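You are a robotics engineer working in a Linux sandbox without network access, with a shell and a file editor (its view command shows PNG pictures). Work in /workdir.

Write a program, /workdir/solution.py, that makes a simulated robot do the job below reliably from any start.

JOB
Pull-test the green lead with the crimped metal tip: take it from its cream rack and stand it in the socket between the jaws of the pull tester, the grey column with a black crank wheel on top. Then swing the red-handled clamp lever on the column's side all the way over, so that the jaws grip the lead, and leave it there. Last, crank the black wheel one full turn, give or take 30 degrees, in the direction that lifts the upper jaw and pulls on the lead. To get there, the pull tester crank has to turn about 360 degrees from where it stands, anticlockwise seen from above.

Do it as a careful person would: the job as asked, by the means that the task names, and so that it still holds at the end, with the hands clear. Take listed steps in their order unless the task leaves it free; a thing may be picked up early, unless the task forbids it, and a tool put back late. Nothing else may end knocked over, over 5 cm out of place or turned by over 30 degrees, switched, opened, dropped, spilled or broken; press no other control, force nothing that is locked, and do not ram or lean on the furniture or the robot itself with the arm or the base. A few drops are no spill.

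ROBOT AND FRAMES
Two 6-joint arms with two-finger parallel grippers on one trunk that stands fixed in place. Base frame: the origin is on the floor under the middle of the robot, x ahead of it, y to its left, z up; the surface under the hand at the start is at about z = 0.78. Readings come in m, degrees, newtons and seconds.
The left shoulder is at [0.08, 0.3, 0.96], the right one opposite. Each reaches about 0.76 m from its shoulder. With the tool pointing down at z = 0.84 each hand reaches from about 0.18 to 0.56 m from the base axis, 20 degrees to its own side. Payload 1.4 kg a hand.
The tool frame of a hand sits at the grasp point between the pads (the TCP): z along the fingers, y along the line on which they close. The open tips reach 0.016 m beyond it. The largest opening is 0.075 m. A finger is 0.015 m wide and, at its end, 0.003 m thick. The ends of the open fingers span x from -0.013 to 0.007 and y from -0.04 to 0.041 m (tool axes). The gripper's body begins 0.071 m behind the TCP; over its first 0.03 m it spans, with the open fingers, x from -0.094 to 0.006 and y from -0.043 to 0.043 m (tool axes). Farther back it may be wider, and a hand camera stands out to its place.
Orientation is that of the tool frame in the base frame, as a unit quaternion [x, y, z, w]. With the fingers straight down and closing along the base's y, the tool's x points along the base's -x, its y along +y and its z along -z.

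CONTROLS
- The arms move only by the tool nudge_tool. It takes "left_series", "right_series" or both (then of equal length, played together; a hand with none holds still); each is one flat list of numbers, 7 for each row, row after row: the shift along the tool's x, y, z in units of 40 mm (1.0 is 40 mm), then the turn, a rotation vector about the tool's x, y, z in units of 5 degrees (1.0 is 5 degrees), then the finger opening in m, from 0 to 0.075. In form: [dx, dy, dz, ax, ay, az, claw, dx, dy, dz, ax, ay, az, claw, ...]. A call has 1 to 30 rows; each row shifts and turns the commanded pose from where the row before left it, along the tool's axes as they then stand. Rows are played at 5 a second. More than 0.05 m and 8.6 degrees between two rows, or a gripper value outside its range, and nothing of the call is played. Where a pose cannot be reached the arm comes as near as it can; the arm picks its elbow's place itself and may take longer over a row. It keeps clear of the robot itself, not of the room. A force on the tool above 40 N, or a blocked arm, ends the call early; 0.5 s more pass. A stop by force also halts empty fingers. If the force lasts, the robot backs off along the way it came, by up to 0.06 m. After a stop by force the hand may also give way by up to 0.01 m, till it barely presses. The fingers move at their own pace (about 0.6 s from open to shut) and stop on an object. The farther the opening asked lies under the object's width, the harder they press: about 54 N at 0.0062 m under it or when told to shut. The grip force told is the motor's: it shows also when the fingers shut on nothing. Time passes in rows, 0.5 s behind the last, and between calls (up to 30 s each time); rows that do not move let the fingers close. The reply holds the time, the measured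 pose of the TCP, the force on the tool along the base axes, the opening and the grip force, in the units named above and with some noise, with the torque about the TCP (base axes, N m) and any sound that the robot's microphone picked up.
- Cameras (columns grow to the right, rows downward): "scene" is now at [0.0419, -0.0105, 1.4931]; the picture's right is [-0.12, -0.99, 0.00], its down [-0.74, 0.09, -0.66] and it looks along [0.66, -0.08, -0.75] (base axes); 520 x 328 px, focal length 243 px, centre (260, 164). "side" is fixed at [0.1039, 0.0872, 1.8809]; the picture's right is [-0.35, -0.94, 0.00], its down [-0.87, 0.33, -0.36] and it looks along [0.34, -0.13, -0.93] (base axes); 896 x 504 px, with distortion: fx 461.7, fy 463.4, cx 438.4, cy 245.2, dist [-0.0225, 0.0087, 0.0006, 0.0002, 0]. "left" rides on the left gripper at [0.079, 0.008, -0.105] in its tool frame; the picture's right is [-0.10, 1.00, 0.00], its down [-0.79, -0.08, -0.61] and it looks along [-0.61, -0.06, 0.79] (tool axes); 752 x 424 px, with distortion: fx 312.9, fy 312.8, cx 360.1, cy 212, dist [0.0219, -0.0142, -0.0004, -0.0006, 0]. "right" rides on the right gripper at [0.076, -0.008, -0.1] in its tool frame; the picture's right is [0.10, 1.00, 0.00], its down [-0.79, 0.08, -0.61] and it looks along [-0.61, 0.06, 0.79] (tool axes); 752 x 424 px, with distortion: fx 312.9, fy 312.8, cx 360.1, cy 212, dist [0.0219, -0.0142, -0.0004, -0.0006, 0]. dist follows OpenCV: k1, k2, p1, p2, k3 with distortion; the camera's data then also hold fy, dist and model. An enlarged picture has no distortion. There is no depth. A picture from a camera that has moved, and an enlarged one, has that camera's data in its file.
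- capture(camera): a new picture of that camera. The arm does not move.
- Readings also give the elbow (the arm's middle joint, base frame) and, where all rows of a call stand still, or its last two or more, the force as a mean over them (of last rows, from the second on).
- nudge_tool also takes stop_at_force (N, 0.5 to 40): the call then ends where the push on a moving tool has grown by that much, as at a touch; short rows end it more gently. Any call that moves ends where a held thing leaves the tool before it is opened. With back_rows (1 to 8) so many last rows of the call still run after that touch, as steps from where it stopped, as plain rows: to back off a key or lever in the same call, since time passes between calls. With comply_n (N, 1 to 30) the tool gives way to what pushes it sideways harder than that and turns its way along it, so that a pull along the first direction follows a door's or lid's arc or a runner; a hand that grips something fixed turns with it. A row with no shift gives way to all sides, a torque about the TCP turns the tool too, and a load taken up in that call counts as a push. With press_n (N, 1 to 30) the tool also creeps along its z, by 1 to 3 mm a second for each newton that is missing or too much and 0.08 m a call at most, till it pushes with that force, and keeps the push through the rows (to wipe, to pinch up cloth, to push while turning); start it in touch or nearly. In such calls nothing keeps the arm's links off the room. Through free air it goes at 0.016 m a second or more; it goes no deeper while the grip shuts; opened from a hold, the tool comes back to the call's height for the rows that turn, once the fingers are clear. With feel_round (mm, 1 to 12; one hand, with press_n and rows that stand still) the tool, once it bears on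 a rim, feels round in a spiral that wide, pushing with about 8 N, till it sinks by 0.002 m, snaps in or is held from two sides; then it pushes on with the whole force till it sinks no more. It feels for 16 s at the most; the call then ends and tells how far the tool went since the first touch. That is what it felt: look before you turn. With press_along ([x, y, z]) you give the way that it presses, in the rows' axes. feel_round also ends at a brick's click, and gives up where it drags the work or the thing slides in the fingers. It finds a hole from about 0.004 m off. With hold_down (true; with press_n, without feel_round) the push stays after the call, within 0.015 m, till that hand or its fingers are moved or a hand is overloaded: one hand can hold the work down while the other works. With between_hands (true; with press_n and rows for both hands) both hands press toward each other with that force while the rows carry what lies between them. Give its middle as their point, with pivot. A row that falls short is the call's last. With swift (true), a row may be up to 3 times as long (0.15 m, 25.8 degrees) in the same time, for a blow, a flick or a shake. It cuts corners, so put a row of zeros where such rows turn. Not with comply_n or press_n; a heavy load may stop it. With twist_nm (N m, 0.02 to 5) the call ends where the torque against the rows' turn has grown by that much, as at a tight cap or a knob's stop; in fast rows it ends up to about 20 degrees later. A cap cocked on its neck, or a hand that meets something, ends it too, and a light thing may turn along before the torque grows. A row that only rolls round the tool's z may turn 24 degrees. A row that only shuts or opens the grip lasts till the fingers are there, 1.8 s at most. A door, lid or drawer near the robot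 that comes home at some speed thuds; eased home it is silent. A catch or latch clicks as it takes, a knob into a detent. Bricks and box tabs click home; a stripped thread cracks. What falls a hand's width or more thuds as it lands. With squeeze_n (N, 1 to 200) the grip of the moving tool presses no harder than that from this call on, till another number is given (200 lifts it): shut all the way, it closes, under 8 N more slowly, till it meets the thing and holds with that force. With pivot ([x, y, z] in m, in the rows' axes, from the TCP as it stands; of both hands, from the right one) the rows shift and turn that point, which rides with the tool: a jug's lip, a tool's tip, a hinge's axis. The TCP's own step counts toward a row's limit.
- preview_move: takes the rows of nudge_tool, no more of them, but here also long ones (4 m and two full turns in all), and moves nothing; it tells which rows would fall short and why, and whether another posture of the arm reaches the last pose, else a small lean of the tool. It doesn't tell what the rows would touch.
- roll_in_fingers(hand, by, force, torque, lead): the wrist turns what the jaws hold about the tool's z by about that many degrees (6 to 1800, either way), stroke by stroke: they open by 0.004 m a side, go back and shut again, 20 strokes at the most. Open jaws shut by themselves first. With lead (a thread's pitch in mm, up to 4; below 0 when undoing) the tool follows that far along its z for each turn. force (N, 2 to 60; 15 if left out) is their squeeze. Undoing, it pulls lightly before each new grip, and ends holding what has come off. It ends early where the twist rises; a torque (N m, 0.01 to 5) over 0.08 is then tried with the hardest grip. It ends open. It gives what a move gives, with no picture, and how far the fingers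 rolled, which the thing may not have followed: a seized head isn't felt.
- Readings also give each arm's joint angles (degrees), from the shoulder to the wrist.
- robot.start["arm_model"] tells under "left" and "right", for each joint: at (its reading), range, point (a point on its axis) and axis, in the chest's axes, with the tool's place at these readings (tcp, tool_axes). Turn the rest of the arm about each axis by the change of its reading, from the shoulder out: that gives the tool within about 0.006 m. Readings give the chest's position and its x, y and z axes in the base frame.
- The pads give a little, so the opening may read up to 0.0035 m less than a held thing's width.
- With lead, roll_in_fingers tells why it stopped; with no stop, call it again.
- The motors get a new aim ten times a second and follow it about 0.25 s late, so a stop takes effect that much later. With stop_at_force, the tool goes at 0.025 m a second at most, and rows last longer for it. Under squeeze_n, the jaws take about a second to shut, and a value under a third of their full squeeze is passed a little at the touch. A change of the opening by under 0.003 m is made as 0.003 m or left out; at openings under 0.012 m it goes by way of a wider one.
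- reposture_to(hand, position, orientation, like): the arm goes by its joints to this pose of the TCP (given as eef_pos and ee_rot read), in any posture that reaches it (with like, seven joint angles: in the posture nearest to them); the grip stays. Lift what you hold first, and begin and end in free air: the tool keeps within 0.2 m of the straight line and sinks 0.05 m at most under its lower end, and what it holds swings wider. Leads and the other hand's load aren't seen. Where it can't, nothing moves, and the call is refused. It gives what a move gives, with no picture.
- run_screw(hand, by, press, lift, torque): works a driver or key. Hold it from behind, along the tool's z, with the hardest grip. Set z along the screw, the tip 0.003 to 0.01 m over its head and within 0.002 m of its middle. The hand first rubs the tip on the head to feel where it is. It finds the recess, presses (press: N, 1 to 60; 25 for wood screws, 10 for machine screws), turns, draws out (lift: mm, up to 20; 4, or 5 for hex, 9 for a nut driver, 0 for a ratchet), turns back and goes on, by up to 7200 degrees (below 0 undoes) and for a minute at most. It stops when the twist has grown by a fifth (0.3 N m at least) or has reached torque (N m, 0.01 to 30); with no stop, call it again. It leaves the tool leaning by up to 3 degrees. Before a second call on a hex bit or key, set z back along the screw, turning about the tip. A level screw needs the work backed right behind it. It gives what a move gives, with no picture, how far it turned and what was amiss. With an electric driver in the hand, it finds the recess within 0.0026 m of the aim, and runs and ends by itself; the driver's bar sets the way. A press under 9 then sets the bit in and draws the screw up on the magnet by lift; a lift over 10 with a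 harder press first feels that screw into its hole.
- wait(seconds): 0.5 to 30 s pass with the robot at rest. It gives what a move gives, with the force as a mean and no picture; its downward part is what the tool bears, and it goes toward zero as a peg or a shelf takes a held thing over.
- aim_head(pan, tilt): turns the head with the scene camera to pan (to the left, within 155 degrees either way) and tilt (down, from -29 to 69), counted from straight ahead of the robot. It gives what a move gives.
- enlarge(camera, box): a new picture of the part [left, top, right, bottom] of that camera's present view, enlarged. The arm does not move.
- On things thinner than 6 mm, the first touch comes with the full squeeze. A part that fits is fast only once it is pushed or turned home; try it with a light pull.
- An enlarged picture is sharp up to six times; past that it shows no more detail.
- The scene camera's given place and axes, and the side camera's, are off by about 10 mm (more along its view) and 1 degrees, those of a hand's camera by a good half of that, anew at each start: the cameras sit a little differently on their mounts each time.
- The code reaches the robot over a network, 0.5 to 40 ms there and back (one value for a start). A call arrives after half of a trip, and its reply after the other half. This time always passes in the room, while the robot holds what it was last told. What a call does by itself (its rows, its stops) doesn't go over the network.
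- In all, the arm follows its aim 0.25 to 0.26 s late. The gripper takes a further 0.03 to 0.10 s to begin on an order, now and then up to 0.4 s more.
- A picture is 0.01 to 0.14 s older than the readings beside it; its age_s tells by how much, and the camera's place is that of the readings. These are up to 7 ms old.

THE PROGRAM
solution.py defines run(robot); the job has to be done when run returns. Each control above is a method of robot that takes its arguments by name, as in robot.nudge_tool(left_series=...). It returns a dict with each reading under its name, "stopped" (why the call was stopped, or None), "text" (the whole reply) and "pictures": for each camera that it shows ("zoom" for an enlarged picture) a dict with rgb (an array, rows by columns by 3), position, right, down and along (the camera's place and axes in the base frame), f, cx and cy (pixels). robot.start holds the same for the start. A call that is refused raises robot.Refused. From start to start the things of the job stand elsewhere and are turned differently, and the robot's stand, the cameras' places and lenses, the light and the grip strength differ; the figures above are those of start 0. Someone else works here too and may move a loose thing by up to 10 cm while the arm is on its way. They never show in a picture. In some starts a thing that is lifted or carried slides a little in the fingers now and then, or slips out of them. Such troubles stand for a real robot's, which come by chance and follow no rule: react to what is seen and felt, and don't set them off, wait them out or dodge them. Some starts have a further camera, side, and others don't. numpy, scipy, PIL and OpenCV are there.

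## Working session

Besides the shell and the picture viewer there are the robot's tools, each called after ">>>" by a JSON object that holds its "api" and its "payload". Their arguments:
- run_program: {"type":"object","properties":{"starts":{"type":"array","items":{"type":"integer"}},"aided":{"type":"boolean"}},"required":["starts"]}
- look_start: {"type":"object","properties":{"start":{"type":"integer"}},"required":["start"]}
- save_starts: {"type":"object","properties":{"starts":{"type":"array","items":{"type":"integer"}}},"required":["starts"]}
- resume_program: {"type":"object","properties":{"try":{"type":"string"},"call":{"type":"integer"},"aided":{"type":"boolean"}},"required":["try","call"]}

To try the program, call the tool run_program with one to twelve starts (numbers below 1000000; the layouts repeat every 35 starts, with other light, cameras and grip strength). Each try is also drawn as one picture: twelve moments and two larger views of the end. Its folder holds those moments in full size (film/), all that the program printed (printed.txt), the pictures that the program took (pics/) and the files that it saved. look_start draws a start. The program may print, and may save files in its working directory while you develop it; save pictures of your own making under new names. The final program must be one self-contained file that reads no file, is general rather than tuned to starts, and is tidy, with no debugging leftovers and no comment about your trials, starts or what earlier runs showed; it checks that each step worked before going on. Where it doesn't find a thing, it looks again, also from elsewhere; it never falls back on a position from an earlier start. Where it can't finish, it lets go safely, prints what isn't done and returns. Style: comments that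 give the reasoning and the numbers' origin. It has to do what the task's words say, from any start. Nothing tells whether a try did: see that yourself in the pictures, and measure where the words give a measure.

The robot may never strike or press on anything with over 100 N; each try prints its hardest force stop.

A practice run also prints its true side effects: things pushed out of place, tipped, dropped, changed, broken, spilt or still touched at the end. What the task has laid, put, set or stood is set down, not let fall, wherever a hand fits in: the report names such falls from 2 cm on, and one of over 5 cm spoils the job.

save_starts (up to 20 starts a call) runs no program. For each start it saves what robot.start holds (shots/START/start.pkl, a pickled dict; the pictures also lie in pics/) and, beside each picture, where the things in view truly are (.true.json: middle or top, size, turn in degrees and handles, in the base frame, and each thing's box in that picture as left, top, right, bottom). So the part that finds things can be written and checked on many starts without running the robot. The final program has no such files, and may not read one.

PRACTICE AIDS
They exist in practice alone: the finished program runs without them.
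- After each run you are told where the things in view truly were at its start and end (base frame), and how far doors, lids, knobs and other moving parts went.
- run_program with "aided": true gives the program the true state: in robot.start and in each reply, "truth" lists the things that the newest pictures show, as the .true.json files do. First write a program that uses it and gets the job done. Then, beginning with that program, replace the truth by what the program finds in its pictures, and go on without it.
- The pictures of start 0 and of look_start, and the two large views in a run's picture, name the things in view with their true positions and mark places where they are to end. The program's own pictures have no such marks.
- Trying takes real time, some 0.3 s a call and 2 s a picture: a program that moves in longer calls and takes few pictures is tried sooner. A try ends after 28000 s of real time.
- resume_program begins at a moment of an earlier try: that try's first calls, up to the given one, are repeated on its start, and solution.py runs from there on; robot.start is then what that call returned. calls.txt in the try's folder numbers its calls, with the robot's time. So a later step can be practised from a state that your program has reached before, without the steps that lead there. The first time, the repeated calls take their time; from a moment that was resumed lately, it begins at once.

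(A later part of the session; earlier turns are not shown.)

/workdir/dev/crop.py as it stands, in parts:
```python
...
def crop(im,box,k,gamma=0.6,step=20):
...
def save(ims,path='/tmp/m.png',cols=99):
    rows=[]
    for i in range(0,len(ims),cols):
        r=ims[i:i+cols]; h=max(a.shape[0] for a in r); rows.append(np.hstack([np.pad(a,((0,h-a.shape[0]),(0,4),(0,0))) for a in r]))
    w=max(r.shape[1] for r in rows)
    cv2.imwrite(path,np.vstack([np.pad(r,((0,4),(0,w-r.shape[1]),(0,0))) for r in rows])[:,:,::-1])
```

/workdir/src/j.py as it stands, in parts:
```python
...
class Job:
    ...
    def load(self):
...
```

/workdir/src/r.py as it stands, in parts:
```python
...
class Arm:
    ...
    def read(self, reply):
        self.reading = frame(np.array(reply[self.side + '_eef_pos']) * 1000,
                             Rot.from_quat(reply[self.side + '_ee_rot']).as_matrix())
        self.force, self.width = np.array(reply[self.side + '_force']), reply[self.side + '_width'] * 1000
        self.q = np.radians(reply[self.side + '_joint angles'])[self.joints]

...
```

>>> {"api": "run_program", "payload": {"starts": [838933,266005,342737,207899,253175,203511,863512,986307,121651,307524,500370,585995]}}

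```text
start 838933: the program ran to its end; ended at 341 s after 232 calls; force stops 0; side effects: none; picture: runs/038_start838933/film.png
truly, at the start (base frame, m): crimped lead middle [0.38, 0.05, 0.847], turned -180.0 degrees; pull tester lead socket top [0.56, 0.07, 0.8], turned -90.0 degrees; pull tester clamp lever middle [0.591, 0.156, 0.91], turned to 0.0 degrees (shut 0.0, open 70.0); pull tester crank middle [0.655, 0.065, 1.032], turned to -0.0 degrees (shut 0.0, open 360.0); parts bin middle [0.38, -0.28, 0.802], turned -90.0 degrees; terminal reel middle [0.38, 0.27, 0.791], turned -1.0 degrees; sleeved lead middle [0.38, -0.47, 0.847], turned 0.0 degrees; bare lead middle [0.38, 0.47, 0.847], turned 0.0 degrees; pull tester zero button middle [0.521, -0.145, 0.843], slid to -0.0 (shut 0.0, open 0.004); crimping machine power switch middle [0.518, 0.457, 0.84], turned to -0.0 degrees (shut 0.0, open 90.0); crimped lead middle [0.38, 0.09, 0.847], turned 180.0 degrees; sleeved lead middle [0.38, -0.51, 0.847], turned 0.0 degrees; crimped lead middle [0.38, -0.07, 0.847], turned 180.0 degrees; pull tester power switch middle [0.518, -0.087, 0.84], turned to -0.0 degrees (shut 0.0, open 90.0); sleeved lead middle [0.38, -0.55, 0.847], turned 0.0 degrees; bare lead middle [0.38, 0.55, 0.847], turned 0.0 degrees
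truly, at the end (base frame, m): crimped lead middle [0.562, 0.068, 0.863], turned -180.0 degrees; pull tester lead socket top [0.56, 0.07, 0.8], turned -90.0 degrees; pull tester clamp lever middle [0.563, 0.124, 0.91], turned to 70.0 degrees (shut 0.0, open 70.0); pull tester crank middle [0.655, 0.065, 1.032], turned to 363.1 degrees (shut 0.0, open 360.0); parts bin middle [0.38, -0.28, 0.802], turned -90.0 degrees; terminal reel middle [0.38, 0.27, 0.791], turned -1.0 degrees; sleeved lead middle [0.38, -0.47, 0.847], turned 0.0 degrees; bare lead middle [0.38, 0.47, 0.847], turned 0.0 degrees; pull tester zero button middle [0.521, -0.145, 0.843], slid to -0.0 (shut 0.0, open 0.004); crimping machine power switch middle [0.518, 0.457, 0.84], turned to -0.0 degrees (shut 0.0, open 90.0); crimped lead middle [0.38, 0.09, 0.847], turned -180.0 degrees; sleeved lead middle [0.38, -0.51, 0.847], turned 0.0 degrees; crimped lead middle [0.38, -0.07, 0.847], turned -180.0 degrees; pull tester upper jaw middle [0.561, 0.078, 0.916], slid to 0.0144 (shut 0.0, open 0.018); pull tester power switch middle [0.518, -0.087, 0.84], turned to -0.0 degrees (shut 0.0, open 90.0); pull tester lower jaw middle [0.561, 0.078, 0.859], slid to 0.0142 (shut 0.0, open 0.018)
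truly, parts that move: pull tester clamp lever turns from 0 (shut) to 70 (open) degrees: 0 at the start, 0 to 70 on the way, 70 at the end; pull tester crank turns from 0 (shut) to 360 (open) degrees: -0 at the start, -0 to 363.2 on the way, 363.1 at the end; pull tester zero button slides from 0 (shut) to 4 (open) mm: -0 at the start, -0 to -0 on the way, -0 at the end; crimping machine power switch turns from 0 (shut) to 90 (open) degrees: -0 at the start, -0 to -0 on the way, -0 at the end; pull tester power switch turns from 0 (shut) to 90 (open) degrees: -0 at the start, -0 to -0 on the way, -0 at the end; pull tester upper jaw slides from 0 (shut) to 18 (open) mm: 0 at the start, 0 to 14.4 on the way, 14.4 at the end; pull tester lead nut slides from 0 (shut) to 40 (open) mm: -0 at the start, -0 to 10.1 on the way, 10.1 at the end; pull tester pulling head slides from 0 (shut) to 42 (open) mm: 0 at the start, 0 to 2.3 on the way, 1.8 at the end
Done: the lead is clamped in the tester, and the crank has made one turn.

start 266005: the program ran to its end; ended at 353 s after 234 calls; force stops 0; side effects: none; picture: runs/038_start266005/film.png
truly, at the start (base frame, m): crimped lead middle [0.33, 0.123, 0.847], turned -180.0 degrees; pull tester lead socket top [0.51, 0.07, 0.8], turned -90.0 degrees; pull tester clamp lever middle [0.541, 0.156, 0.91], turned to 0.0 degrees (shut 0.0, open 70.0); pull tester crank middle [0.605, 0.065, 1.032], turned to -0.0 degrees (shut 0.0, open 360.0); terminal reel middle [0.33, 0.27, 0.791], turned -1.0 degrees; parts bin middle [0.33, -0.28, 0.802], turned -90.0 degrees; crimped lead middle [0.33, 0.163, 0.847], turned 180.0 degrees; pull tester zero button middle [0.471, -0.145, 0.843], slid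 to -0.0 (shut 0.0, open 0.004); bare lead middle [0.33, 0.47, 0.847], turned 0.0 degrees; sleeved lead middle [0.33, -0.47, 0.847], turned 0.0 degrees; crimped lead middle [0.33, 0.083, 0.847], turned 180.0 degrees; pull tester power switch middle [0.468, -0.087, 0.84], turned to -0.0 degrees (shut 0.0, open 90.0); lead rack middle [0.33, 0.083, 0.804], turned 90.0 degrees; crimping machine power switch middle [0.468, 0.457, 0.84], turned to -0.0 degrees (shut 0.0, open 90.0); bare lead middle [0.33, 0.55, 0.847], turned 0.0 degrees; crimped lead middle [0.33, 0.043, 0.847], turned 180.0 degrees
truly, at the end (base frame, m): crimped lead middle [0.511, 0.068, 0.863], turned -180.0 degrees; pull tester lead socket top [0.51, 0.07, 0.8], turned -90.0 degrees; pull tester clamp lever middle [0.513, 0.124, 0.91], turned to 70.0 degrees (shut 0.0, open 70.0); pull tester crank middle [0.606, 0.065, 1.032], turned to 367.5 degrees (shut 0.0, open 360.0); crimped lead middle [0.33, 0.163, 0.847], turned -180.0 degrees; terminal reel middle [0.33, 0.27, 0.791], turned -1.0 degrees; parts bin middle [0.33, -0.28, 0.802], turned -90.0 degrees; pull tester zero button middle [0.471, -0.145, 0.843], slid to -0.0 (shut 0.0, open 0.004); sleeved lead middle [0.33, -0.47, 0.847], turned 0.0 degrees; bare lead middle [0.33, 0.47, 0.847], turned 0.0 degrees; crimped lead middle [0.33, 0.083, 0.847], turned -180.0 degrees; lead rack middle [0.33, 0.083, 0.804], turned 90.0 degrees; sleeved lead middle [0.33, -0.51, 0.847], turned 0.0 degrees; pull tester power switch middle [0.468, -0.087, 0.84], turned to -0.0 degrees (shut 0.0, open 90.0); crimped lead middle [0.33, 0.043, 0.847], turned -180.0 degrees; crimping machine power switch middle [0.468, 0.457, 0.84], turned to -0.0 degrees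 (shut 0.0, open 90.0)
truly, parts that move: pull tester clamp lever turns from 0 (shut) to 70 (open) degrees: 0 at the start, 0 to 70 on the way, 70 at the end; pull tester crank turns from 0 (shut) to 360 (open) degrees: -0 at the start, -0 to 367.6 on the way, 367.5 at the end; pull tester zero button slides from 0 (shut) to 4 (open) mm: -0 at the start, -0 to -0 on the way, -0 at the end; pull tester power switch turns from 0 (shut) to 90 (open) degrees: -0 at the start, -0 to -0 on the way, -0 at the end; crimping machine power switch turns from 0 (shut) to 90 (open) degrees: -0 at the start, -0 to -0 on the way, -0 at the end; pull tester upper jaw slides from 0 (shut) to 18 (open) mm: 0 at the start, 0 to 14.4 on the way, 14.4 at the end; pull tester lead nut slides from 0 (shut) to 40 (open) mm: -0 at the start, -0 to 10.2 on the way, 10.2 at the end; pull tester pulling head slides from 0 (shut) to 42 (open) mm: 0 at the start, 0 to 2.3 on the way, 1.8 at the end
Done: the lead is clamped in the tester, and the crank has made one turn.

start 342737: the program ran to its end; ended at 353 s after 236 calls; force stops 0; side effects: none; picture: runs/038_start342737/film.png
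truly, at the start (base frame, m): crimped lead middle [0.32, -0.09, 0.847], turned -180.0 degrees; pull tester lead socket top [0.46, -0.03, 0.8], turned -90.0 degrees; pull tester clamp lever middle [0.491, 0.056, 0.91], turned to 0.0 degrees (shut 0.0, open 70.0); pull tester crank middle [0.555, -0.035, 1.032], turned to -0.0 degrees (shut 0.0, open 360.0); bare lead middle [0.28, 0.37, 0.847], turned 0.0 degrees; crimped lead middle [0.32, -0.21, 0.847], turned 180.0 degrees; crimping machine start button middle [0.421, 0.299, 0.843], slid to -0.0 (shut 0.0, open 0.004); parts bin middle [0.28, -0.38, 0.802], turned -90.0 degrees; crimping machine power switch middle [0.418, 0.357, 0.84], turned to -0.0 degrees (shut 0.0, open 90.0); pull tester zero button middle [0.421, -0.245, 0.843], slid to -0.0 (shut 0.0, open 0.004); crimped lead middle [0.32, -0.17, 0.847], turned 180.0 degrees; bare lead middle [0.28, 0.45, 0.847], turned 0.0 degrees; terminal reel middle [0.28, 0.17, 0.791], turned -1.0 degrees; pull tester power switch middle [0.418, -0.187, 0.84], turned to -0.0 degrees (shut 0.0, open 90.0); lead rack middle [0.28, 0.45, 0.804], turned -90.0 degrees; crimped lead middle [0.32, -0.13, 0.847], turned 180.0 degrees
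truly, at the end (base frame, m): crimped lead middle [0.461, -0.032, 0.863], turned 180.0 degrees; pull tester lead socket top [0.46, -0.03, 0.8], turned -90.0 degrees; pull tester clamp lever middle [0.463, 0.024, 0.91], turned to 70.0 degrees (shut 0.0, open 70.0); pull tester crank middle [0.555, -0.035, 1.032], turned to 362.4 degrees (shut 0.0, open 360.0); bare lead middle [0.28, 0.37, 0.847], turned 0.0 degrees; crimped lead middle [0.32, -0.21, 0.847], turned 180.0 degrees; crimping machine power switch middle [0.418, 0.357, 0.84], turned to -0.0 degrees (shut 0.0, open 90.0); pull tester zero button middle [0.421, -0.245, 0.843], slid to -0.0 (shut 0.0, open 0.004); crimped lead middle [0.32, -0.17, 0.847], turned 180.0 degrees; parts bin middle [0.28, -0.38, 0.802], turned -90.0 degrees; pull tester power switch middle [0.418, -0.187, 0.84], turned to -0.0 degrees (shut 0.0, open 90.0); crimped lead middle [0.32, -0.13, 0.847], turned 180.0 degrees; terminal reel middle [0.28, 0.17, 0.791], turned -1.0 degrees; lead rack middle [0.28, 0.45, 0.804], turned -90.0 degrees; lead rack middle [0.32, -0.13, 0.804], turned 90.0 degrees; bare lead middle [0.28, 0.53, 0.847], turned 0.0 degrees
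truly, parts that move: pull tester clamp lever turns from 0 (shut) to 70 (open) degrees: 0 at the start, 0 to 70 on the way, 70 at the end; pull tester crank turns from 0 (shut) to 360 (open) degrees: -0 at the start, -0 to 362.4 on the way, 362.4 at the end; crimping machine start button slides from 0 (shut) to 4 (open) mm: -0 at the start, -0 to -0 on the way, -0 at the end; crimping machine power switch turns from 0 (shut) to 90 (open) degrees: -0 at the start, -0 to -0 on the way, -0 at the end; pull tester zero button slides from 0 (shut) to 4 (open) mm: -0 at the start, -0 to -0 on the way, -0 at the end; pull tester power switch turns from 0 (shut) to 90 (open) degrees: -0 at the start, -0 to -0 on the way, -0 at the end; pull tester upper jaw slides from 0 (shut) to 18 (open) mm: 0 at the start, 0 to 14.4 on the way, 14.4 at the end; pull tester lead nut slides from 0 (shut) to 40 (open) mm: -0 at the start, -0 to 10.1 on the way, 10.1 at the end
Done: the lead is clamped in the tester, and the crank has made one turn.

start 207899: the program ran to its end; ended at 359 s after 235 calls; force stops 0; side effects: none; picture: runs/038_start207899/film.png
truly, at the start (base frame, m): crimped lead middle [0.33, 0.06, 0.847], turned -180.0 degrees; pull tester lead socket top [0.51, 0.02, 0.8], turned -90.0 degrees; pull tester clamp lever middle [0.541, 0.106, 0.91], turned to 0.0 degrees (shut 0.0, open 70.0); pull tester crank middle [0.605, 0.015, 1.032], turned to -0.0 degrees (shut 0.0, open 360.0); parts bin middle [0.33, -0.33, 0.802], turned -90.0 degrees; terminal reel middle [0.33, 0.22, 0.791], turned -1.0 degrees; bare lead middle [0.33, 0.42, 0.847], turned 0.0 degrees; crimping machine start button middle [0.471, 0.349, 0.843], slid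 to -0.0 (shut 0.0, open 0.004); pull tester zero button middle [0.471, -0.195, 0.843], slid to -0.0 (shut 0.0, open 0.004); bare lead middle [0.33, 0.5, 0.847], turned 0.0 degrees; crimped lead middle [0.33, 0.1, 0.847], turned 180.0 degrees; lead rack middle [0.33, 0.5, 0.804], turned -90.0 degrees; sleeved lead middle [0.33, -0.52, 0.847], turned 0.0 degrees; pull tester power switch middle [0.468, -0.137, 0.84], turned to -0.0 degrees (shut 0.0, open 90.0); crimped lead middle [0.33, -0.06, 0.847], turned 180.0 degrees; bare lead middle [0.33, 0.54, 0.847], turned 0.0 degrees
truly, at the end (base frame, m): crimped lead middle [0.51, 0.018, 0.863], turned -180.0 degrees; pull tester lead socket top [0.51, 0.02, 0.8], turned -90.0 degrees; pull tester clamp lever middle [0.513, 0.074, 0.91], turned to 70.0 degrees (shut 0.0, open 70.0); pull tester crank middle [0.605, 0.015, 1.032], turned to 357.4 degrees (shut 0.0, open 360.0); parts bin middle [0.33, -0.33, 0.802], turned -90.0 degrees; terminal reel middle [0.33, 0.22, 0.791], turned -1.0 degrees; crimping machine start button middle [0.471, 0.349, 0.843], slid to -0.0 (shut 0.0, open 0.004); pull tester zero button middle [0.471, -0.195, 0.843], slid to -0.0 (shut 0.0, open 0.004); crimped lead middle [0.33, 0.1, 0.847], turned -180.0 degrees; sleeved lead middle [0.33, -0.52, 0.847], turned 0.0 degrees; pull tester power switch middle [0.468, -0.137, 0.84], turned to -0.0 degrees (shut 0.0, open 90.0); lead rack middle [0.33, 0.5, 0.804], turned -90.0 degrees; crimped lead middle [0.33, -0.06, 0.847], turned -180.0 degrees; bare lead middle [0.33, 0.54, 0.847], turned 0.0 degrees; sleeved lead middle [0.33, -0.56, 0.847], turned 0.0 degrees; crimped lead middle [0.33, 0.02, 0.847], turned -180.0 degrees
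truly, parts that move: pull tester clamp lever turns from 0 (shut) to 70 (open) degrees: 0 at the start, 0 to 70 on the way, 70 at the end; pull tester crank turns from 0 (shut) to 360 (open) degrees: -0 at the start, -0 to 357.5 on the way, 357.4 at the end; crimping machine start button slides from 0 (shut) to 4 (open) mm: -0 at the start, -0 to -0 on the way, -0 at the end; pull tester zero button slides from 0 (shut) to 4 (open) mm: -0 at the start, -0 to -0 on the way, -0 at the end; pull tester power switch turns from 0 (shut) to 90 (open) degrees: -0 at the start, -0 to -0 on the way, -0 at the end; pull tester upper jaw slides from 0 (shut) to 18 (open) mm: 0 at the start, 0 to 14.4 on the way, 14.4 at the end; pull tester lead nut slides from 0 (shut) to 40 (open) mm: -0 at the start, -0 to 9.9 on the way, 9.9 at the end; pull tester pulling head slides from 0 (shut) to 42 (open) mm: 0 at the start, 0 to 2.1 on the way, 1.6 at the end
Done: the lead is clamped in the tester, and the crank has made one turn.

start 253175: the program ran to its end; ended at 344 s after 235 calls; force stops 0; side effects: none; picture: runs/038_start253175/film.png
truly, at the start (base frame, m): crimped lead middle [0.369, -0.04, 0.847], turned -180.0 degrees; pull tester lead socket top [0.51, 0.02, 0.8], turned -90.0 degrees; pull tester clamp lever middle [0.541, 0.106, 0.91], turned to 0.0 degrees (shut 0.0, open 70.0); pull tester crank middle [0.605, 0.015, 1.032], turned to -0.0 degrees (shut 0.0, open 360.0); parts bin middle [0.33, -0.33, 0.802], turned -90.0 degrees; terminal reel middle [0.33, 0.22, 0.791], turned -1.0 degrees; bare lead middle [0.33, 0.42, 0.847], turned 0.0 degrees; crimped lead middle [0.369, -0.16, 0.847], turned 180.0 degrees; crimped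 lead middle [0.369, -0.12, 0.847], turned 180.0 degrees; pull tester zero button middle [0.471, -0.195, 0.843], slid to -0.0 (shut 0.0, open 0.004); bare lead middle [0.33, 0.5, 0.847], turned 0.0 degrees; lead rack middle [0.33, 0.5, 0.804], turned -90.0 degrees; sleeved lead middle [0.33, -0.52, 0.847], turned 0.0 degrees; crimped lead middle [0.369, -0.08, 0.847], turned 180.0 degrees; pull tester power switch middle [0.468, -0.137, 0.84], turned to -0.0 degrees (shut 0.0, open 90.0); lead rack middle [0.369, -0.08, 0.804], turned 90.0 degrees
truly, at the end (base frame, m): crimped lead middle [0.511, 0.018, 0.863], turned 180.0 degrees; pull tester lead socket top [0.51, 0.02, 0.8], turned -90.0 degrees; pull tester clamp lever middle [0.513, 0.074, 0.91], turned to 70.0 degrees (shut 0.0, open 70.0); pull tester crank middle [0.605, 0.015, 1.032], turned to 361.5 degrees (shut 0.0, open 360.0); parts bin middle [0.33, -0.33, 0.802], turned -90.0 degrees; bare lead middle [0.33, 0.42, 0.847], turned 0.0 degrees; crimped lead middle [0.369, -0.16, 0.847], turned -180.0 degrees; terminal reel middle [0.33, 0.22, 0.791], turned -1.0 degrees; crimped lead middle [0.369, -0.12, 0.847], turned -180.0 degrees; pull tester zero button middle [0.471, -0.195, 0.843], slid to -0.0 (shut 0.0, open 0.004); crimping machine start button middle [0.471, 0.349, 0.843], slid to -0.0 (shut 0.0, open 0.004); bare lead middle [0.33, 0.5, 0.847], turned 0.0 degrees; sleeved lead middle [0.33, -0.52, 0.847], turned 0.0 degrees; crimped lead middle [0.369, -0.08, 0.847], turned -180.0 degrees; pull tester power switch middle [0.468, -0.137, 0.84], turned to -0.0 degrees (shut 0.0, open 90.0); lead rack middle [0.33, 0.5, 0.804], turned -90.0 degrees
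truly, parts that move: pull tester clamp lever turns from 0 (shut) to 70 (open) degrees: 0 at the start, 0 to 70 on the way, 70 at the end; pull tester crank turns from 0 (shut) to 360 (open) degrees: -0 at the start, -0 to 361.6 on the way, 361.5 at the end; pull tester zero button slides from 0 (shut) to 4 (open) mm: -0 at the start, -0 to -0 on the way, -0 at the end; pull tester power switch turns from 0 (shut) to 90 (open) degrees: -0 at the start, -0 to -0 on the way, -0 at the end; pull tester upper jaw slides from 0 (shut) to 18 (open) mm: 0 at the start, 0 to 14.4 on the way, 14.4 at the end; pull tester lead nut slides from 0 (shut) to 40 (open) mm: -0 at the start, -0 to 10 on the way, 10 at the end; pull tester pulling head slides from 0 (shut) to 42 (open) mm: 0 at the start, 0 to 2 on the way, 1.7 at the end; pull tester lower jaw slides from 0 (shut) to 18 (open) mm: 0 at the start, 0 to 14.2 on the way, 14.2 at the end
Done: the lead is clamped in the tester, and the crank has made one turn.

start 203511: the program ran to its end; ended at 358 s after 250 calls; force stops 0; side effects: none; picture: runs/038_start203511/film.png
truly, at the start (base frame, m): crimped lead middle [0.33, 0.011, 0.847], turned -180.0 degrees; pull tester lead socket top [0.51, 0.02, 0.8], turned -90.0 degrees; pull tester clamp lever middle [0.541, 0.106, 0.91], turned to 0.0 degrees (shut 0.0, open 70.0); pull tester crank middle [0.605, 0.015, 1.032], turned to -0.0 degrees (shut 0.0, open 360.0); parts bin middle [0.33, -0.33, 0.802], turned -90.0 degrees; terminal reel middle [0.33, 0.22, 0.791], turned -1.0 degrees; bare lead middle [0.33, 0.42, 0.847], turned 0.0 degrees; crimping machine start button middle [0.471, 0.349, 0.843], slid to -0.0 (shut 0.0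, open 0.004); crimped lead middle [0.33, -0.109, 0.847], turned 180.0 degrees; pull tester zero button middle [0.471, -0.195, 0.843], slid to -0.0 (shut 0.0, open 0.004); crimping machine power switch middle [0.468, 0.407, 0.84], turned to -0.0 degrees (shut 0.0, open 90.0); bare lead middle [0.33, 0.5, 0.847], turned 0.0 degrees; lead rack middle [0.33, 0.5, 0.804], turned -90.0 degrees; sleeved lead middle [0.33, -0.52, 0.847], turned 0.0 degrees; pull tester power switch middle [0.468, -0.137, 0.84], turned to -0.0 degrees (shut 0.0, open 90.0); crimped lead middle [0.33, -0.069, 0.847], turned 180.0 degrees
truly, at the end (base frame, m): crimped lead middle [0.508, 0.018, 0.863], turned 180.0 degrees; pull tester lead socket top [0.51, 0.02, 0.8], turned -90.0 degrees; pull tester clamp lever middle [0.513, 0.074, 0.91], turned to 70.0 degrees (shut 0.0, open 70.0); pull tester crank middle [0.605, 0.015, 1.032], turned to 360.8 degrees (shut 0.0, open 360.0); bare lead middle [0.33, 0.42, 0.847], turned 0.0 degrees; parts bin middle [0.33, -0.33, 0.802], turned -90.0 degrees; pull tester zero button middle [0.471, -0.195, 0.843], slid to -0.0 (shut 0.0, open 0.004); crimped lead middle [0.33, -0.109, 0.847], turned -180.0 degrees; crimping machine start button middle [0.471, 0.349, 0.843], slid to -0.0 (shut 0.0, open 0.004); terminal reel middle [0.33, 0.22, 0.791], turned -1.0 degrees; crimping machine power switch middle [0.468, 0.407, 0.84], turned to -0.0 degrees (shut 0.0, open 90.0); pull tester power switch middle [0.468, -0.137, 0.84], turned to -0.0 degrees (shut 0.0, open 90.0); bare lead middle [0.33, 0.5, 0.847], turned 0.0 degrees; crimped lead middle [0.33, -0.069, 0.847], turned -180.0 degrees; lead rack middle [0.33, 0.5, 0.804], turned -90.0 degrees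; sleeved lead middle [0.33, -0.52, 0.847], turned 0.0 degrees
truly, parts that move: pull tester clamp lever turns from 0 (shut) to 70 (open) degrees: 0 at the start, 0 to 70 on the way, 70 at the end; pull tester crank turns from 0 (shut) to 360 (open) degrees: -0 at the start, -0 to 360.9 on the way, 360.8 at the end; crimping machine start button slides from 0 (shut) to 4 (open) mm: -0 at the start, -0 to -0 on the way, -0 at the end; pull tester zero button slides from 0 (shut) to 4 (open) mm: -0 at the start, -0 to -0 on the way, -0 at the end; crimping machine power switch turns from 0 (shut) to 90 (open) degrees: -0 at the start, -0 to -0 on the way, -0 at the end; pull tester power switch turns from 0 (shut) to 90 (open) degrees: -0 at the start, -0 to -0 on the way, -0 at the end; pull tester upper jaw slides from 0 (shut) to 18 (open) mm: 0 at the start, 0 to 14.4 on the way, 14.4 at the end; pull tester lead nut slides from 0 (shut) to 40 (open) mm: -0 at the start, -0 to 10 on the way, 10 at the end
Done: the lead is clamped in the tester, and the crank has made one turn.

start 863512: the simulator could not run this start; take another

start 986307: the program ran to its end; ended at 354 s after 235 calls; force stops 0; side effects: none; picture: runs/038_start986307/film.png
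truly, at the start (base frame, m): crimped lead middle [0.393, -0.04, 0.847], turned -180.0 degrees; pull tester lead socket top [0.51, 0.02, 0.8], turned -90.0 degrees; pull tester clamp lever middle [0.541, 0.106, 0.91], turned to 0.0 degrees (shut 0.0, open 70.0); pull tester crank middle [0.605, 0.015, 1.032], turned to -0.0 degrees (shut 0.0, open 360.0); parts bin middle [0.33, -0.33, 0.802], turned -90.0 degrees; terminal reel middle [0.33, 0.22, 0.791], turned -1.0 degrees; bare lead middle [0.33, 0.42, 0.847], turned 0.0 degrees; crimped lead middle [0.393, -0.16, 0.847], turned 180.0 degrees; crimping machine start button middle [0.471, 0.349, 0.843], slid to -0.0 (shut 0.0, open 0.004); pull tester zero button middle [0.471, -0.195, 0.843], slid to -0.0 (shut 0.0, open 0.004); crimped lead middle [0.393, -0.12, 0.847], turned 180.0 degrees; bare lead middle [0.33, 0.5, 0.847], turned 0.0 degrees; lead rack middle [0.33, 0.5, 0.804], turned -90.0 degrees; sleeved lead middle [0.33, -0.52, 0.847], turned 0.0 degrees; pull tester power switch middle [0.468, -0.137, 0.84], turned to -0.0 degrees (shut 0.0, open 90.0); crimped lead middle [0.393, -0.08, 0.847], turned 180.0 degrees
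truly, at the end (base frame, m): crimped lead middle [0.51, 0.018, 0.863], turned 180.0 degrees; pull tester lead socket top [0.51, 0.02, 0.8], turned -90.0 degrees; pull tester clamp lever middle [0.513, 0.074, 0.91], turned to 70.0 degrees (shut 0.0, open 70.0); pull tester crank middle [0.605, 0.015, 1.032], turned to 354.8 degrees (shut 0.0, open 360.0); parts bin middle [0.33, -0.33, 0.802], turned -90.0 degrees; crimped lead middle [0.393, -0.16, 0.847], turned -180.0 degrees; terminal reel middle [0.33, 0.22, 0.791], turned -1.0 degrees; pull tester zero button middle [0.471, -0.195, 0.843], slid to -0.0 (shut 0.0, open 0.004); crimping machine power switch middle [0.468, 0.407, 0.84], turned to -0.0 degrees (shut 0.0, open 90.0); crimped lead middle [0.393, -0.12, 0.847], turned -180.0 degrees; pull tester power switch middle [0.468, -0.137, 0.84], turned to -0.0 degrees (shut 0.0, open 90.0); crimped lead middle [0.393, -0.08, 0.847], turned -180.0 degrees; sleeved lead middle [0.33, -0.52, 0.847], turned 0.0 degrees; lead rack middle [0.33, 0.5, 0.804], turned -90.0 degrees; bare lead middle [0.33, 0.54, 0.847], turned 0.0 degrees; lead rack middle [0.393, -0.08, 0.804], turned 90.0 degrees
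truly, parts that move: pull tester clamp lever turns from 0 (shut) to 70 (open) degrees: 0 at the start, 0 to 70 on the way, 70 at the end; pull tester crank turns from 0 (shut) to 360 (open) degrees: -0 at the start, -0 to 354.8 on the way, 354.8 at the end; crimping machine start button slides from 0 (shut) to 4 (open) mm: -0 at the start, -0 to -0 on the way, -0 at the end; pull tester zero button slides from 0 (shut) to 4 (open) mm: -0 at the start, -0 to -0 on the way, -0 at the end; pull tester power switch turns from 0 (shut) to 90 (open) degrees: -0 at the start, -0 to -0 on the way, -0 at the end; pull tester upper jaw slides from 0 (shut) to 18 (open) mm: 0 at the start, 0 to 14.4 on the way, 14.4 at the end; pull tester lead nut slides from 0 (shut) to 40 (open) mm: -0 at the start, -0 to 9.9 on the way, 9.9 at the end; pull tester pulling head slides from 0 (shut) to 42 (open) mm: 0 at the start, 0 to 1.8 on the way, 1.3 at the end
Done: the lead is clamped in the tester, and the crank has made one turn.

start 121651: the simulator could not run this start; take another

start 307524: the program ran to its end; ended at 353 s after 234 calls; force stops 0; side effects: none; picture: runs/038_start307524/film.png
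truly, at the start (base frame, m): crimped lead middle [0.394, -0.04, 0.847], turned -180.0 degrees; pull tester lead socket top [0.51, 0.02, 0.8], turned -90.0 degrees; pull tester clamp lever middle [0.541, 0.106, 0.91], turned to 0.0 degrees (shut 0.0, open 70.0); pull tester crank middle [0.605, 0.015, 1.032], turned to -0.0 degrees (shut 0.0, open 360.0); parts bin middle [0.33, -0.33, 0.802], turned -90.0 degrees; terminal reel middle [0.33, 0.22, 0.791], turned -1.0 degrees; bare lead middle [0.33, 0.42, 0.847], turned 0.0 degrees; crimped lead middle [0.394, -0.16, 0.847], turned 180.0 degrees; crimping machine start button middle [0.471, 0.349, 0.843], slid to -0.0 (shut 0.0, open 0.004); pull tester zero button middle [0.471, -0.195, 0.843], slid to -0.0 (shut 0.0, open 0.004); crimped lead middle [0.394, -0.12, 0.847], turned 180.0 degrees; bare lead middle [0.33, 0.5, 0.847], turned 0.0 degrees; lead rack middle [0.33, 0.5, 0.804], turned -90.0 degrees; sleeved lead middle [0.33, -0.52, 0.847], turned 0.0 degrees; pull tester power switch middle [0.468, -0.137, 0.84], turned to -0.0 degrees (shut 0.0, open 90.0); crimped lead middle [0.394, -0.08, 0.847], turned 180.0 degrees
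truly, at the end (base frame, m): crimped lead middle [0.512, 0.018, 0.863], turned 180.0 degrees; pull tester lead socket top [0.51, 0.02, 0.8], turned -90.0 degrees; pull tester clamp lever middle [0.513, 0.074, 0.91], turned to 70.0 degrees (shut 0.0, open 70.0); pull tester crank middle [0.605, 0.015, 1.032], turned to 361.7 degrees (shut 0.0, open 360.0); bare lead middle [0.33, 0.42, 0.847], turned 0.0 degrees; parts bin middle [0.33, -0.33, 0.802], turned -90.0 degrees; crimped lead middle [0.394, -0.16, 0.847], turned -180.0 degrees; terminal reel middle [0.33, 0.22, 0.791], turned -1.0 degrees; crimping machine start button middle [0.471, 0.349, 0.843], slid to -0.0 (shut 0.0, open 0.004); pull tester zero button middle [0.471, -0.195, 0.843], slid to -0.0 (shut 0.0, open 0.004); crimped lead middle [0.394, -0.12, 0.847], turned -180.0 degrees; pull tester power switch middle [0.468, -0.137, 0.84], turned to -0.0 degrees (shut 0.0, open 90.0); crimped lead middle [0.394, -0.08, 0.847], turned -180.0 degrees; sleeved lead middle [0.33, -0.52, 0.847], turned 0.0 degrees; lead rack middle [0.33, 0.5, 0.804], turned -90.0 degrees; bare lead middle [0.33, 0.54, 0.847], turned 0.0 degrees
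truly, parts that move: pull tester clamp lever turns from 0 (shut) to 70 (open) degrees: 0 at the start, 0 to 70 on the way, 70 at the end; pull tester crank turns from 0 (shut) to 360 (open) degrees: -0 at the start, -0 to 361.8 on the way, 361.7 at the end; crimping machine start button slides from 0 (shut) to 4 (open) mm: -0 at the start, -0 to -0 on the way, -0 at the end; pull tester zero button slides from 0 (shut) to 4 (open) mm: -0 at the start, -0 to -0 on the way, -0 at the end; pull tester power switch turns from 0 (shut) to 90 (open) degrees: -0 at the start, -0 to -0 on the way, -0 at the end; pull tester upper jaw slides from 0 (shut) to 18 (open) mm: 0 at the start, 0 to 14.4 on the way, 14.4 at the end; pull tester lead nut slides from 0 (shut) to 40 (open) mm: -0 at the start, -0 to 10 on the way, 10 at the end; pull tester pulling head slides from 0 (shut) to 42 (open) mm: 0 at the start, 0 to 2 on the way, 1.4 at the end
Done: the lead is clamped in the tester, and the crank has made one turn.

start 500370: the program ran to its end; ended at 354 s after 237 calls; force stops 0; side effects: none; picture: runs/038_start500370/film.png
truly, at the start (base frame, m): crimped lead middle [0.462, 0.01, 0.847], turned -180.0 degrees; pull tester lead socket top [0.56, 0.07, 0.8], turned -90.0 degrees; pull tester clamp lever middle [0.591, 0.156, 0.91], turned to 0.0 degrees (shut 0.0, open 70.0); pull tester crank middle [0.655, 0.065, 1.032], turned to -0.0 degrees (shut 0.0, open 360.0); parts bin middle [0.38, -0.28, 0.802], turned -90.0 degrees; terminal reel middle [0.38, 0.27, 0.791], turned -1.0 degrees; sleeved lead middle [0.38, -0.47, 0.847], turned 0.0 degrees; bare lead middle [0.38, 0.47, 0.847], turned 0.0 degrees; pull tester zero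 button middle [0.521, -0.145, 0.843], slid to -0.0 (shut 0.0, open 0.004); crimping machine power switch middle [0.518, 0.457, 0.84], turned to -0.0 degrees (shut 0.0, open 90.0); crimped lead middle [0.462, -0.11, 0.847], turned 180.0 degrees; sleeved lead middle [0.38, -0.51, 0.847], turned 0.0 degrees; crimped lead middle [0.462, -0.07, 0.847], turned 180.0 degrees; pull tester power switch middle [0.518, -0.087, 0.84], turned to -0.0 degrees (shut 0.0, open 90.0); sleeved lead middle [0.38, -0.55, 0.847], turned 0.0 degrees; bare lead middle [0.38, 0.55, 0.847], turned 0.0 degrees
truly, at the end (base frame, m): crimped lead middle [0.56, 0.068, 0.863], turned 180.0 degrees; pull tester lead socket top [0.56, 0.07, 0.8], turned -90.0 degrees; pull tester clamp lever middle [0.563, 0.124, 0.91], turned to 70.0 degrees (shut 0.0, open 70.0); pull tester crank middle [0.656, 0.065, 1.032], turned to 368.7 degrees (shut 0.0, open 360.0); parts bin middle [0.38, -0.28, 0.802], turned -90.0 degrees; terminal reel middle [0.38, 0.27, 0.791], turned -1.0 degrees; crimping machine start button middle [0.521, 0.399, 0.843], slid to -0.0 (shut 0.0, open 0.004); sleeved lead middle [0.38, -0.47, 0.847], turned 0.0 degrees; bare lead middle [0.38, 0.47, 0.847], turned 0.0 degrees; crimped lead middle [0.462, -0.11, 0.847], turned -180.0 degrees; pull tester zero button middle [0.521, -0.145, 0.843], slid to -0.0 (shut 0.0, open 0.004); crimping machine power switch middle [0.518, 0.457, 0.84], turned to -0.0 degrees (shut 0.0, open 90.0); sleeved lead middle [0.38, -0.51, 0.847], turned 0.0 degrees; crimped lead middle [0.462, -0.07, 0.847], turned -180.0 degrees; pull tester power switch middle [0.518, -0.087, 0.84], turned to -0.0 degrees (shut 0.0, open 90.0); pull tester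 upper jaw middle [0.561, 0.078, 0.916], slid to 0.0144 (shut 0.0, open 0.018)
truly, parts that move: pull tester clamp lever turns from 0 (shut) to 70 (open) degrees: 0 at the start, 0 to 70 on the way, 70 at the end; pull tester crank turns from 0 (shut) to 360 (open) degrees: -0 at the start, -0 to 368.8 on the way, 368.7 at the end; pull tester zero button slides from 0 (shut) to 4 (open) mm: -0 at the start, -0 to -0 on the way, -0 at the end; crimping machine power switch turns from 0 (shut) to 90 (open) degrees: -0 at the start, -0 to -0 on the way, -0 at the end; pull tester power switch turns from 0 (shut) to 90 (open) degrees: -0 at the start, -0 to -0 on the way, -0 at the end; pull tester upper jaw slides from 0 (shut) to 18 (open) mm: 0 at the start, 0 to 14.4 on the way, 14.4 at the end; pull tester lead nut slides from 0 (shut) to 40 (open) mm: -0 at the start, -0 to 10.2 on the way, 10.2 at the end; pull tester pulling head slides from 0 (shut) to 42 (open) mm: 0 at the start, 0 to 2.2 on the way, 1.8 at the end
Done: the lead is clamped in the tester, and the crank has made one turn.

start 585995: the program ran to its end; ended at 348 s after 237 calls; force stops 0; side effects: none; picture: runs/038_start585995/film.png
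truly, at the start (base frame, m): crimped lead middle [0.255, -0.09, 0.847], turned -180.0 degrees; pull tester lead socket top [0.51, -0.03, 0.8], turned -90.0 degrees; pull tester clamp lever middle [0.541, 0.056, 0.91], turned to 0.0 degrees (shut 0.0, open 70.0); pull tester crank middle [0.605, -0.035, 1.032], turned to -0.0 degrees (shut 0.0, open 360.0); bare lead middle [0.33, 0.37, 0.847], turned 0.0 degrees; crimped lead middle [0.255, -0.21, 0.847], turned 180.0 degrees; parts bin middle [0.33, -0.38, 0.802], turned -90.0 degrees; crimped lead middle [0.255, -0.17, 0.847], turned 180.0 degrees; bare lead middle [0.33, 0.45, 0.847], turned 0.0 degrees; terminal reel middle [0.33, 0.17, 0.791], turned -1.0 degrees; crimping machine start button middle [0.471, 0.299, 0.843], slid to -0.0 (shut 0.0, open 0.004); lead rack middle [0.33, 0.45, 0.804], turned -90.0 degrees; crimping machine power switch middle [0.468, 0.357, 0.84], turned to -0.0 degrees (shut 0.0, open 90.0); pull tester zero button middle [0.471, -0.245, 0.843], slid to -0.0 (shut 0.0, open 0.004); crimped lead middle [0.255, -0.13, 0.847], turned 180.0 degrees; bare lead middle [0.33, 0.49, 0.847], turned 0.0 degrees
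truly, at the end (base frame, m): crimped lead middle [0.51, -0.032, 0.863], turned 180.0 degrees; pull tester lead socket top [0.51, -0.03, 0.8], turned -90.0 degrees; pull tester clamp lever middle [0.513, 0.024, 0.91], turned to 70.0 degrees (shut 0.0, open 70.0); pull tester crank middle [0.605, -0.035, 1.032], turned to 360.5 degrees (shut 0.0, open 360.0); crimped lead middle [0.255, -0.21, 0.847], turned 180.0 degrees; crimped lead middle [0.255, -0.17, 0.847], turned 180.0 degrees; parts bin middle [0.33, -0.38, 0.802], turned -90.0 degrees; terminal reel middle [0.33, 0.17, 0.791], turned -1.0 degrees; crimping machine start button middle [0.471, 0.299, 0.843], slid to -0.0 (shut 0.0, open 0.004); crimping machine power switch middle [0.468, 0.357, 0.84], turned to -0.0 degrees (shut 0.0, open 90.0); crimped lead middle [0.255, -0.13, 0.847], turned 180.0 degrees; pull tester zero button middle [0.471, -0.245, 0.843], slid to -0.0 (shut 0.0, open 0.004); lead rack middle [0.33, 0.45, 0.804], turned -90.0 degrees; bare lead middle [0.33, 0.49, 0.847], turned 0.0 degrees; pull tester power switch middle [0.468, -0.187, 0.84], turned to -0.0 degrees (shut 0.0, open 90.0); lead rack middle [0.255, -0.13, 0.804], turned 90.0 degrees
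truly, parts that move: pull tester clamp lever turns from 0 (shut) to 70 (open) degrees: 0 at the start, 0 to 70 on the way, 70 at the end; pull tester crank turns from 0 (shut) to 360 (open) degrees: -0 at the start, -0 to 360.5 on the way, 360.5 at the end; crimping machine start button slides from 0 (shut) to 4 (open) mm: -0 at the start, -0 to -0 on the way, -0 at the end; crimping machine power switch turns from 0 (shut) to 90 (open) degrees: -0 at the start, -0 to -0 on the way, -0 at the end; pull tester zero button slides from 0 (shut) to 4 (open) mm: -0 at the start, -0 to -0 on the way, -0 at the end; pull tester upper jaw slides from 0 (shut) to 18 (open) mm: 0 at the start, 0 to 14.4 on the way, 14.4 at the end; pull tester lead nut slides from 0 (shut) to 40 (open) mm: -0 at the start, -0 to 10 on the way, 10 at the end; pull tester pulling head slides from 0 (shut) to 42 (open) mm: 0 at the start, 0 to 2 on the way, 1.3 at the end
Done: the lead is clamped in the tester, and the crank has made one turn.
```

```bash
cd /workdir; cat > dev/clampmont.py <<'EOF'
import glob,sys,json
from PIL import Image, ImageDraw
import numpy as np
D=sorted(glob.glob(f'/workdir/runs/{sys.argv[1]}_*'))
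D=[d for d in D if glob.glob(d+'/pics/*_left.png')]
W=Image.new('RGB',(280*5,300*((len(D)+4)//5)))
for i,d in enumerate(D):
    L=sorted(glob.glob(d+'/pics/*_left.png'))
    # the last picture taken from the pose that checks the jaws: looking steeply down, straight ahead
    J=[(p,json.load(open(p[:-3]+'json'))) for p in L]
    p=[p for p,j in J if j['along'][2]<-0.97 and j['position'][2]<1.06][-1]
    im=Image.open(p).convert('RGB').crop((270,0,490,236)).resize((280,300),Image.LANCZOS).rotate(180)
    ImageDraw.Draw(im).text((4,4),d.split('start')[1]+' '+p[-12:-4],fill=(255,255,0))
    W.paste(im,(280*(i%5),300*(i//5)))
W.save(f'/tmp/clamp_{sys.argv[1]}.png')
EOF
python3 dev/clampmont.py 038; cat runs/038_*/printed.txt | sort | uniq -c
```

```text
     10 Done: the lead is clamped in the tester, and the crank has made one turn.Traceback (most recent call last):
  File "/workdir/dev/clampmont.py", line 11, in <module>
    p=[p for p,j in J if j['along'][2]<-0.97 and j['position'][2]<1.06][-1]
      ~~~~~~~~~~~~~~~~~~~~~~~~~~~~~~~~~~~~~~~~~~~~~~~~~~~~~~~~~~~~~~~~~^^^^
IndexError: list index out of range
```

View /tmp/clamp_038.png

```text
The path /tmp/clamp_038.png does not exist. Please provide a valid path.
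```

```bash
cd /workdir; python3 - <<'EOF'
import re
s=open('dev/clampmont.py').read()
s=s.replace("""    p=[p for p,j in J if j['along'][2]<-0.97 and j['position'][2]<1.06][-1]
""","""    p=[p for p,j in J if j['along'][0]>-0.02 and j['along'][2]<-0.9 or j['along'][2]<-0.9][-1] if 0 else L[13] if len(L)<15 else L[14]
""")
s=re.sub(r"    p=\[p for.*\n","    p=L[14]\n",s)
open('dev/clampmont.py','w').write(s)
EOF
for d in runs/038_start838933 runs/038_start203511 runs/038_start342737; do python3 - $d <<'EOF'
import glob,json,sys
for i,p in enumerate(sorted(glob.glob(sys.argv[1]+'/pics/*_left.json'))[10:18],10):
    j=json.load(open(p)); print(i,p[-13:],j['position'],j['along'])
EOF
done
```

```text
10 067_left.json [0.4283, 0.0815, 0.9863] [0.9823, -0.0653, -0.1756]
11 084_left.json [0.3931, 0.0784, 0.9985] [0.9794, -0.0753, -0.1873]
12 088_left.json [0.5296, 0.3014, 0.9688] [0.4323, -0.8925, -0.1289]
13 097_left.json [0.5303, 0.3011, 0.9309] [0.4322, -0.8931, -0.1247]
14 125_left.json [0.4113, 0.1431, 0.9899] [0.9752, -0.1423, -0.1694]
15 127_left.json [0.3916, 0.0789, 1.0085] [0.9822, -0.0799, -0.1701]
16 129_left.json [0.4435, 0.1626, 1.066] [0.8884, -0.4245, 0.1748]
17 147_left.json [0.5664, 0.0557, 1.0362] [0.9275, -0.1242, 0.3527]
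10 057_left.json [0.3688, 0.0267, 1.018] [0.9969, -0.0655, -0.045]
11 062_left.json [0.3686, 0.0238, 1.0207] [0.9968, -0.0553, -0.0581]
12 072_left.json [0.3672, 0.0212, 1.0016] [0.9967, -0.0581, -0.0576]
13 085_left.json [0.3671, 0.0211, 0.9853] [0.9968, -0.058, -0.0554]
14 100_left.json [0.3336, 0.0202, 1.0096] [0.992, -0.0649, -0.1087]
15 104_left.json [0.4762, 0.2402, 0.9741] [0.4362, -0.8978, -0.0609]
16 112_left.json [0.4795, 0.248, 0.9322] [0.4371, -0.8971, -0.0645]
17 132_left.json [0.3548, 0.0831, 0.9989] [0.9812, -0.1336, -0.1393]
10 067_left.json [0.3226, -0.0225, 0.9888] [0.9849, -0.0509, -0.1654]
11 083_left.json [0.2849, -0.0269, 1.0052] [0.9843, -0.0485, -0.1701]
12 087_left.json [0.4231, 0.1951, 0.9714] [0.4584, -0.8819, -0.11]
13 097_left.json [0.4209, 0.1999, 0.9343] [0.4589, -0.8815, -0.1112]
14 122_left.json [0.3021, 0.0364, 0.9855] [0.9875, -0.1048, -0.1173]
15 124_left.json [0.2838, -0.0246, 1.0063] [0.986, -0.0522, -0.1586]
```

```bash
cd /workdir; python3 - <<'EOF'
s=open('dev/clampmont.py').read()
s=s.replace("    p=L[14]\n","    k=[i for i,(p,j) in enumerate(J) if j['along'][1]<-0.8 and j['position'][2]<0.99][-1]; p=L[k+2]\n")
s=s.replace("crop((270,0,490,236))","crop((270,0,490,236))")
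open('dev/clampmont.py','w').write(s)
EOF
python3 dev/clampmont.py 038; ls runs/038_start203511/pics/*.png | xargs -n1 basename | sed -n 14,36p | tr '\n' ' '
```

```text
034_left.png 038_left.png 039_right.png 040_zoom.png 043_left.png 050_left.png 051_right.png 053_zoom.png 057_left.png 058_right.png 060_zoom.png 062_left.png 072_left.png 073_right.png 074_zoom.png 085_left.png 086_right.png 087_zoom.png 100_left.png 104_left.png 112_left.png 132_left.png 135_left.png 
```

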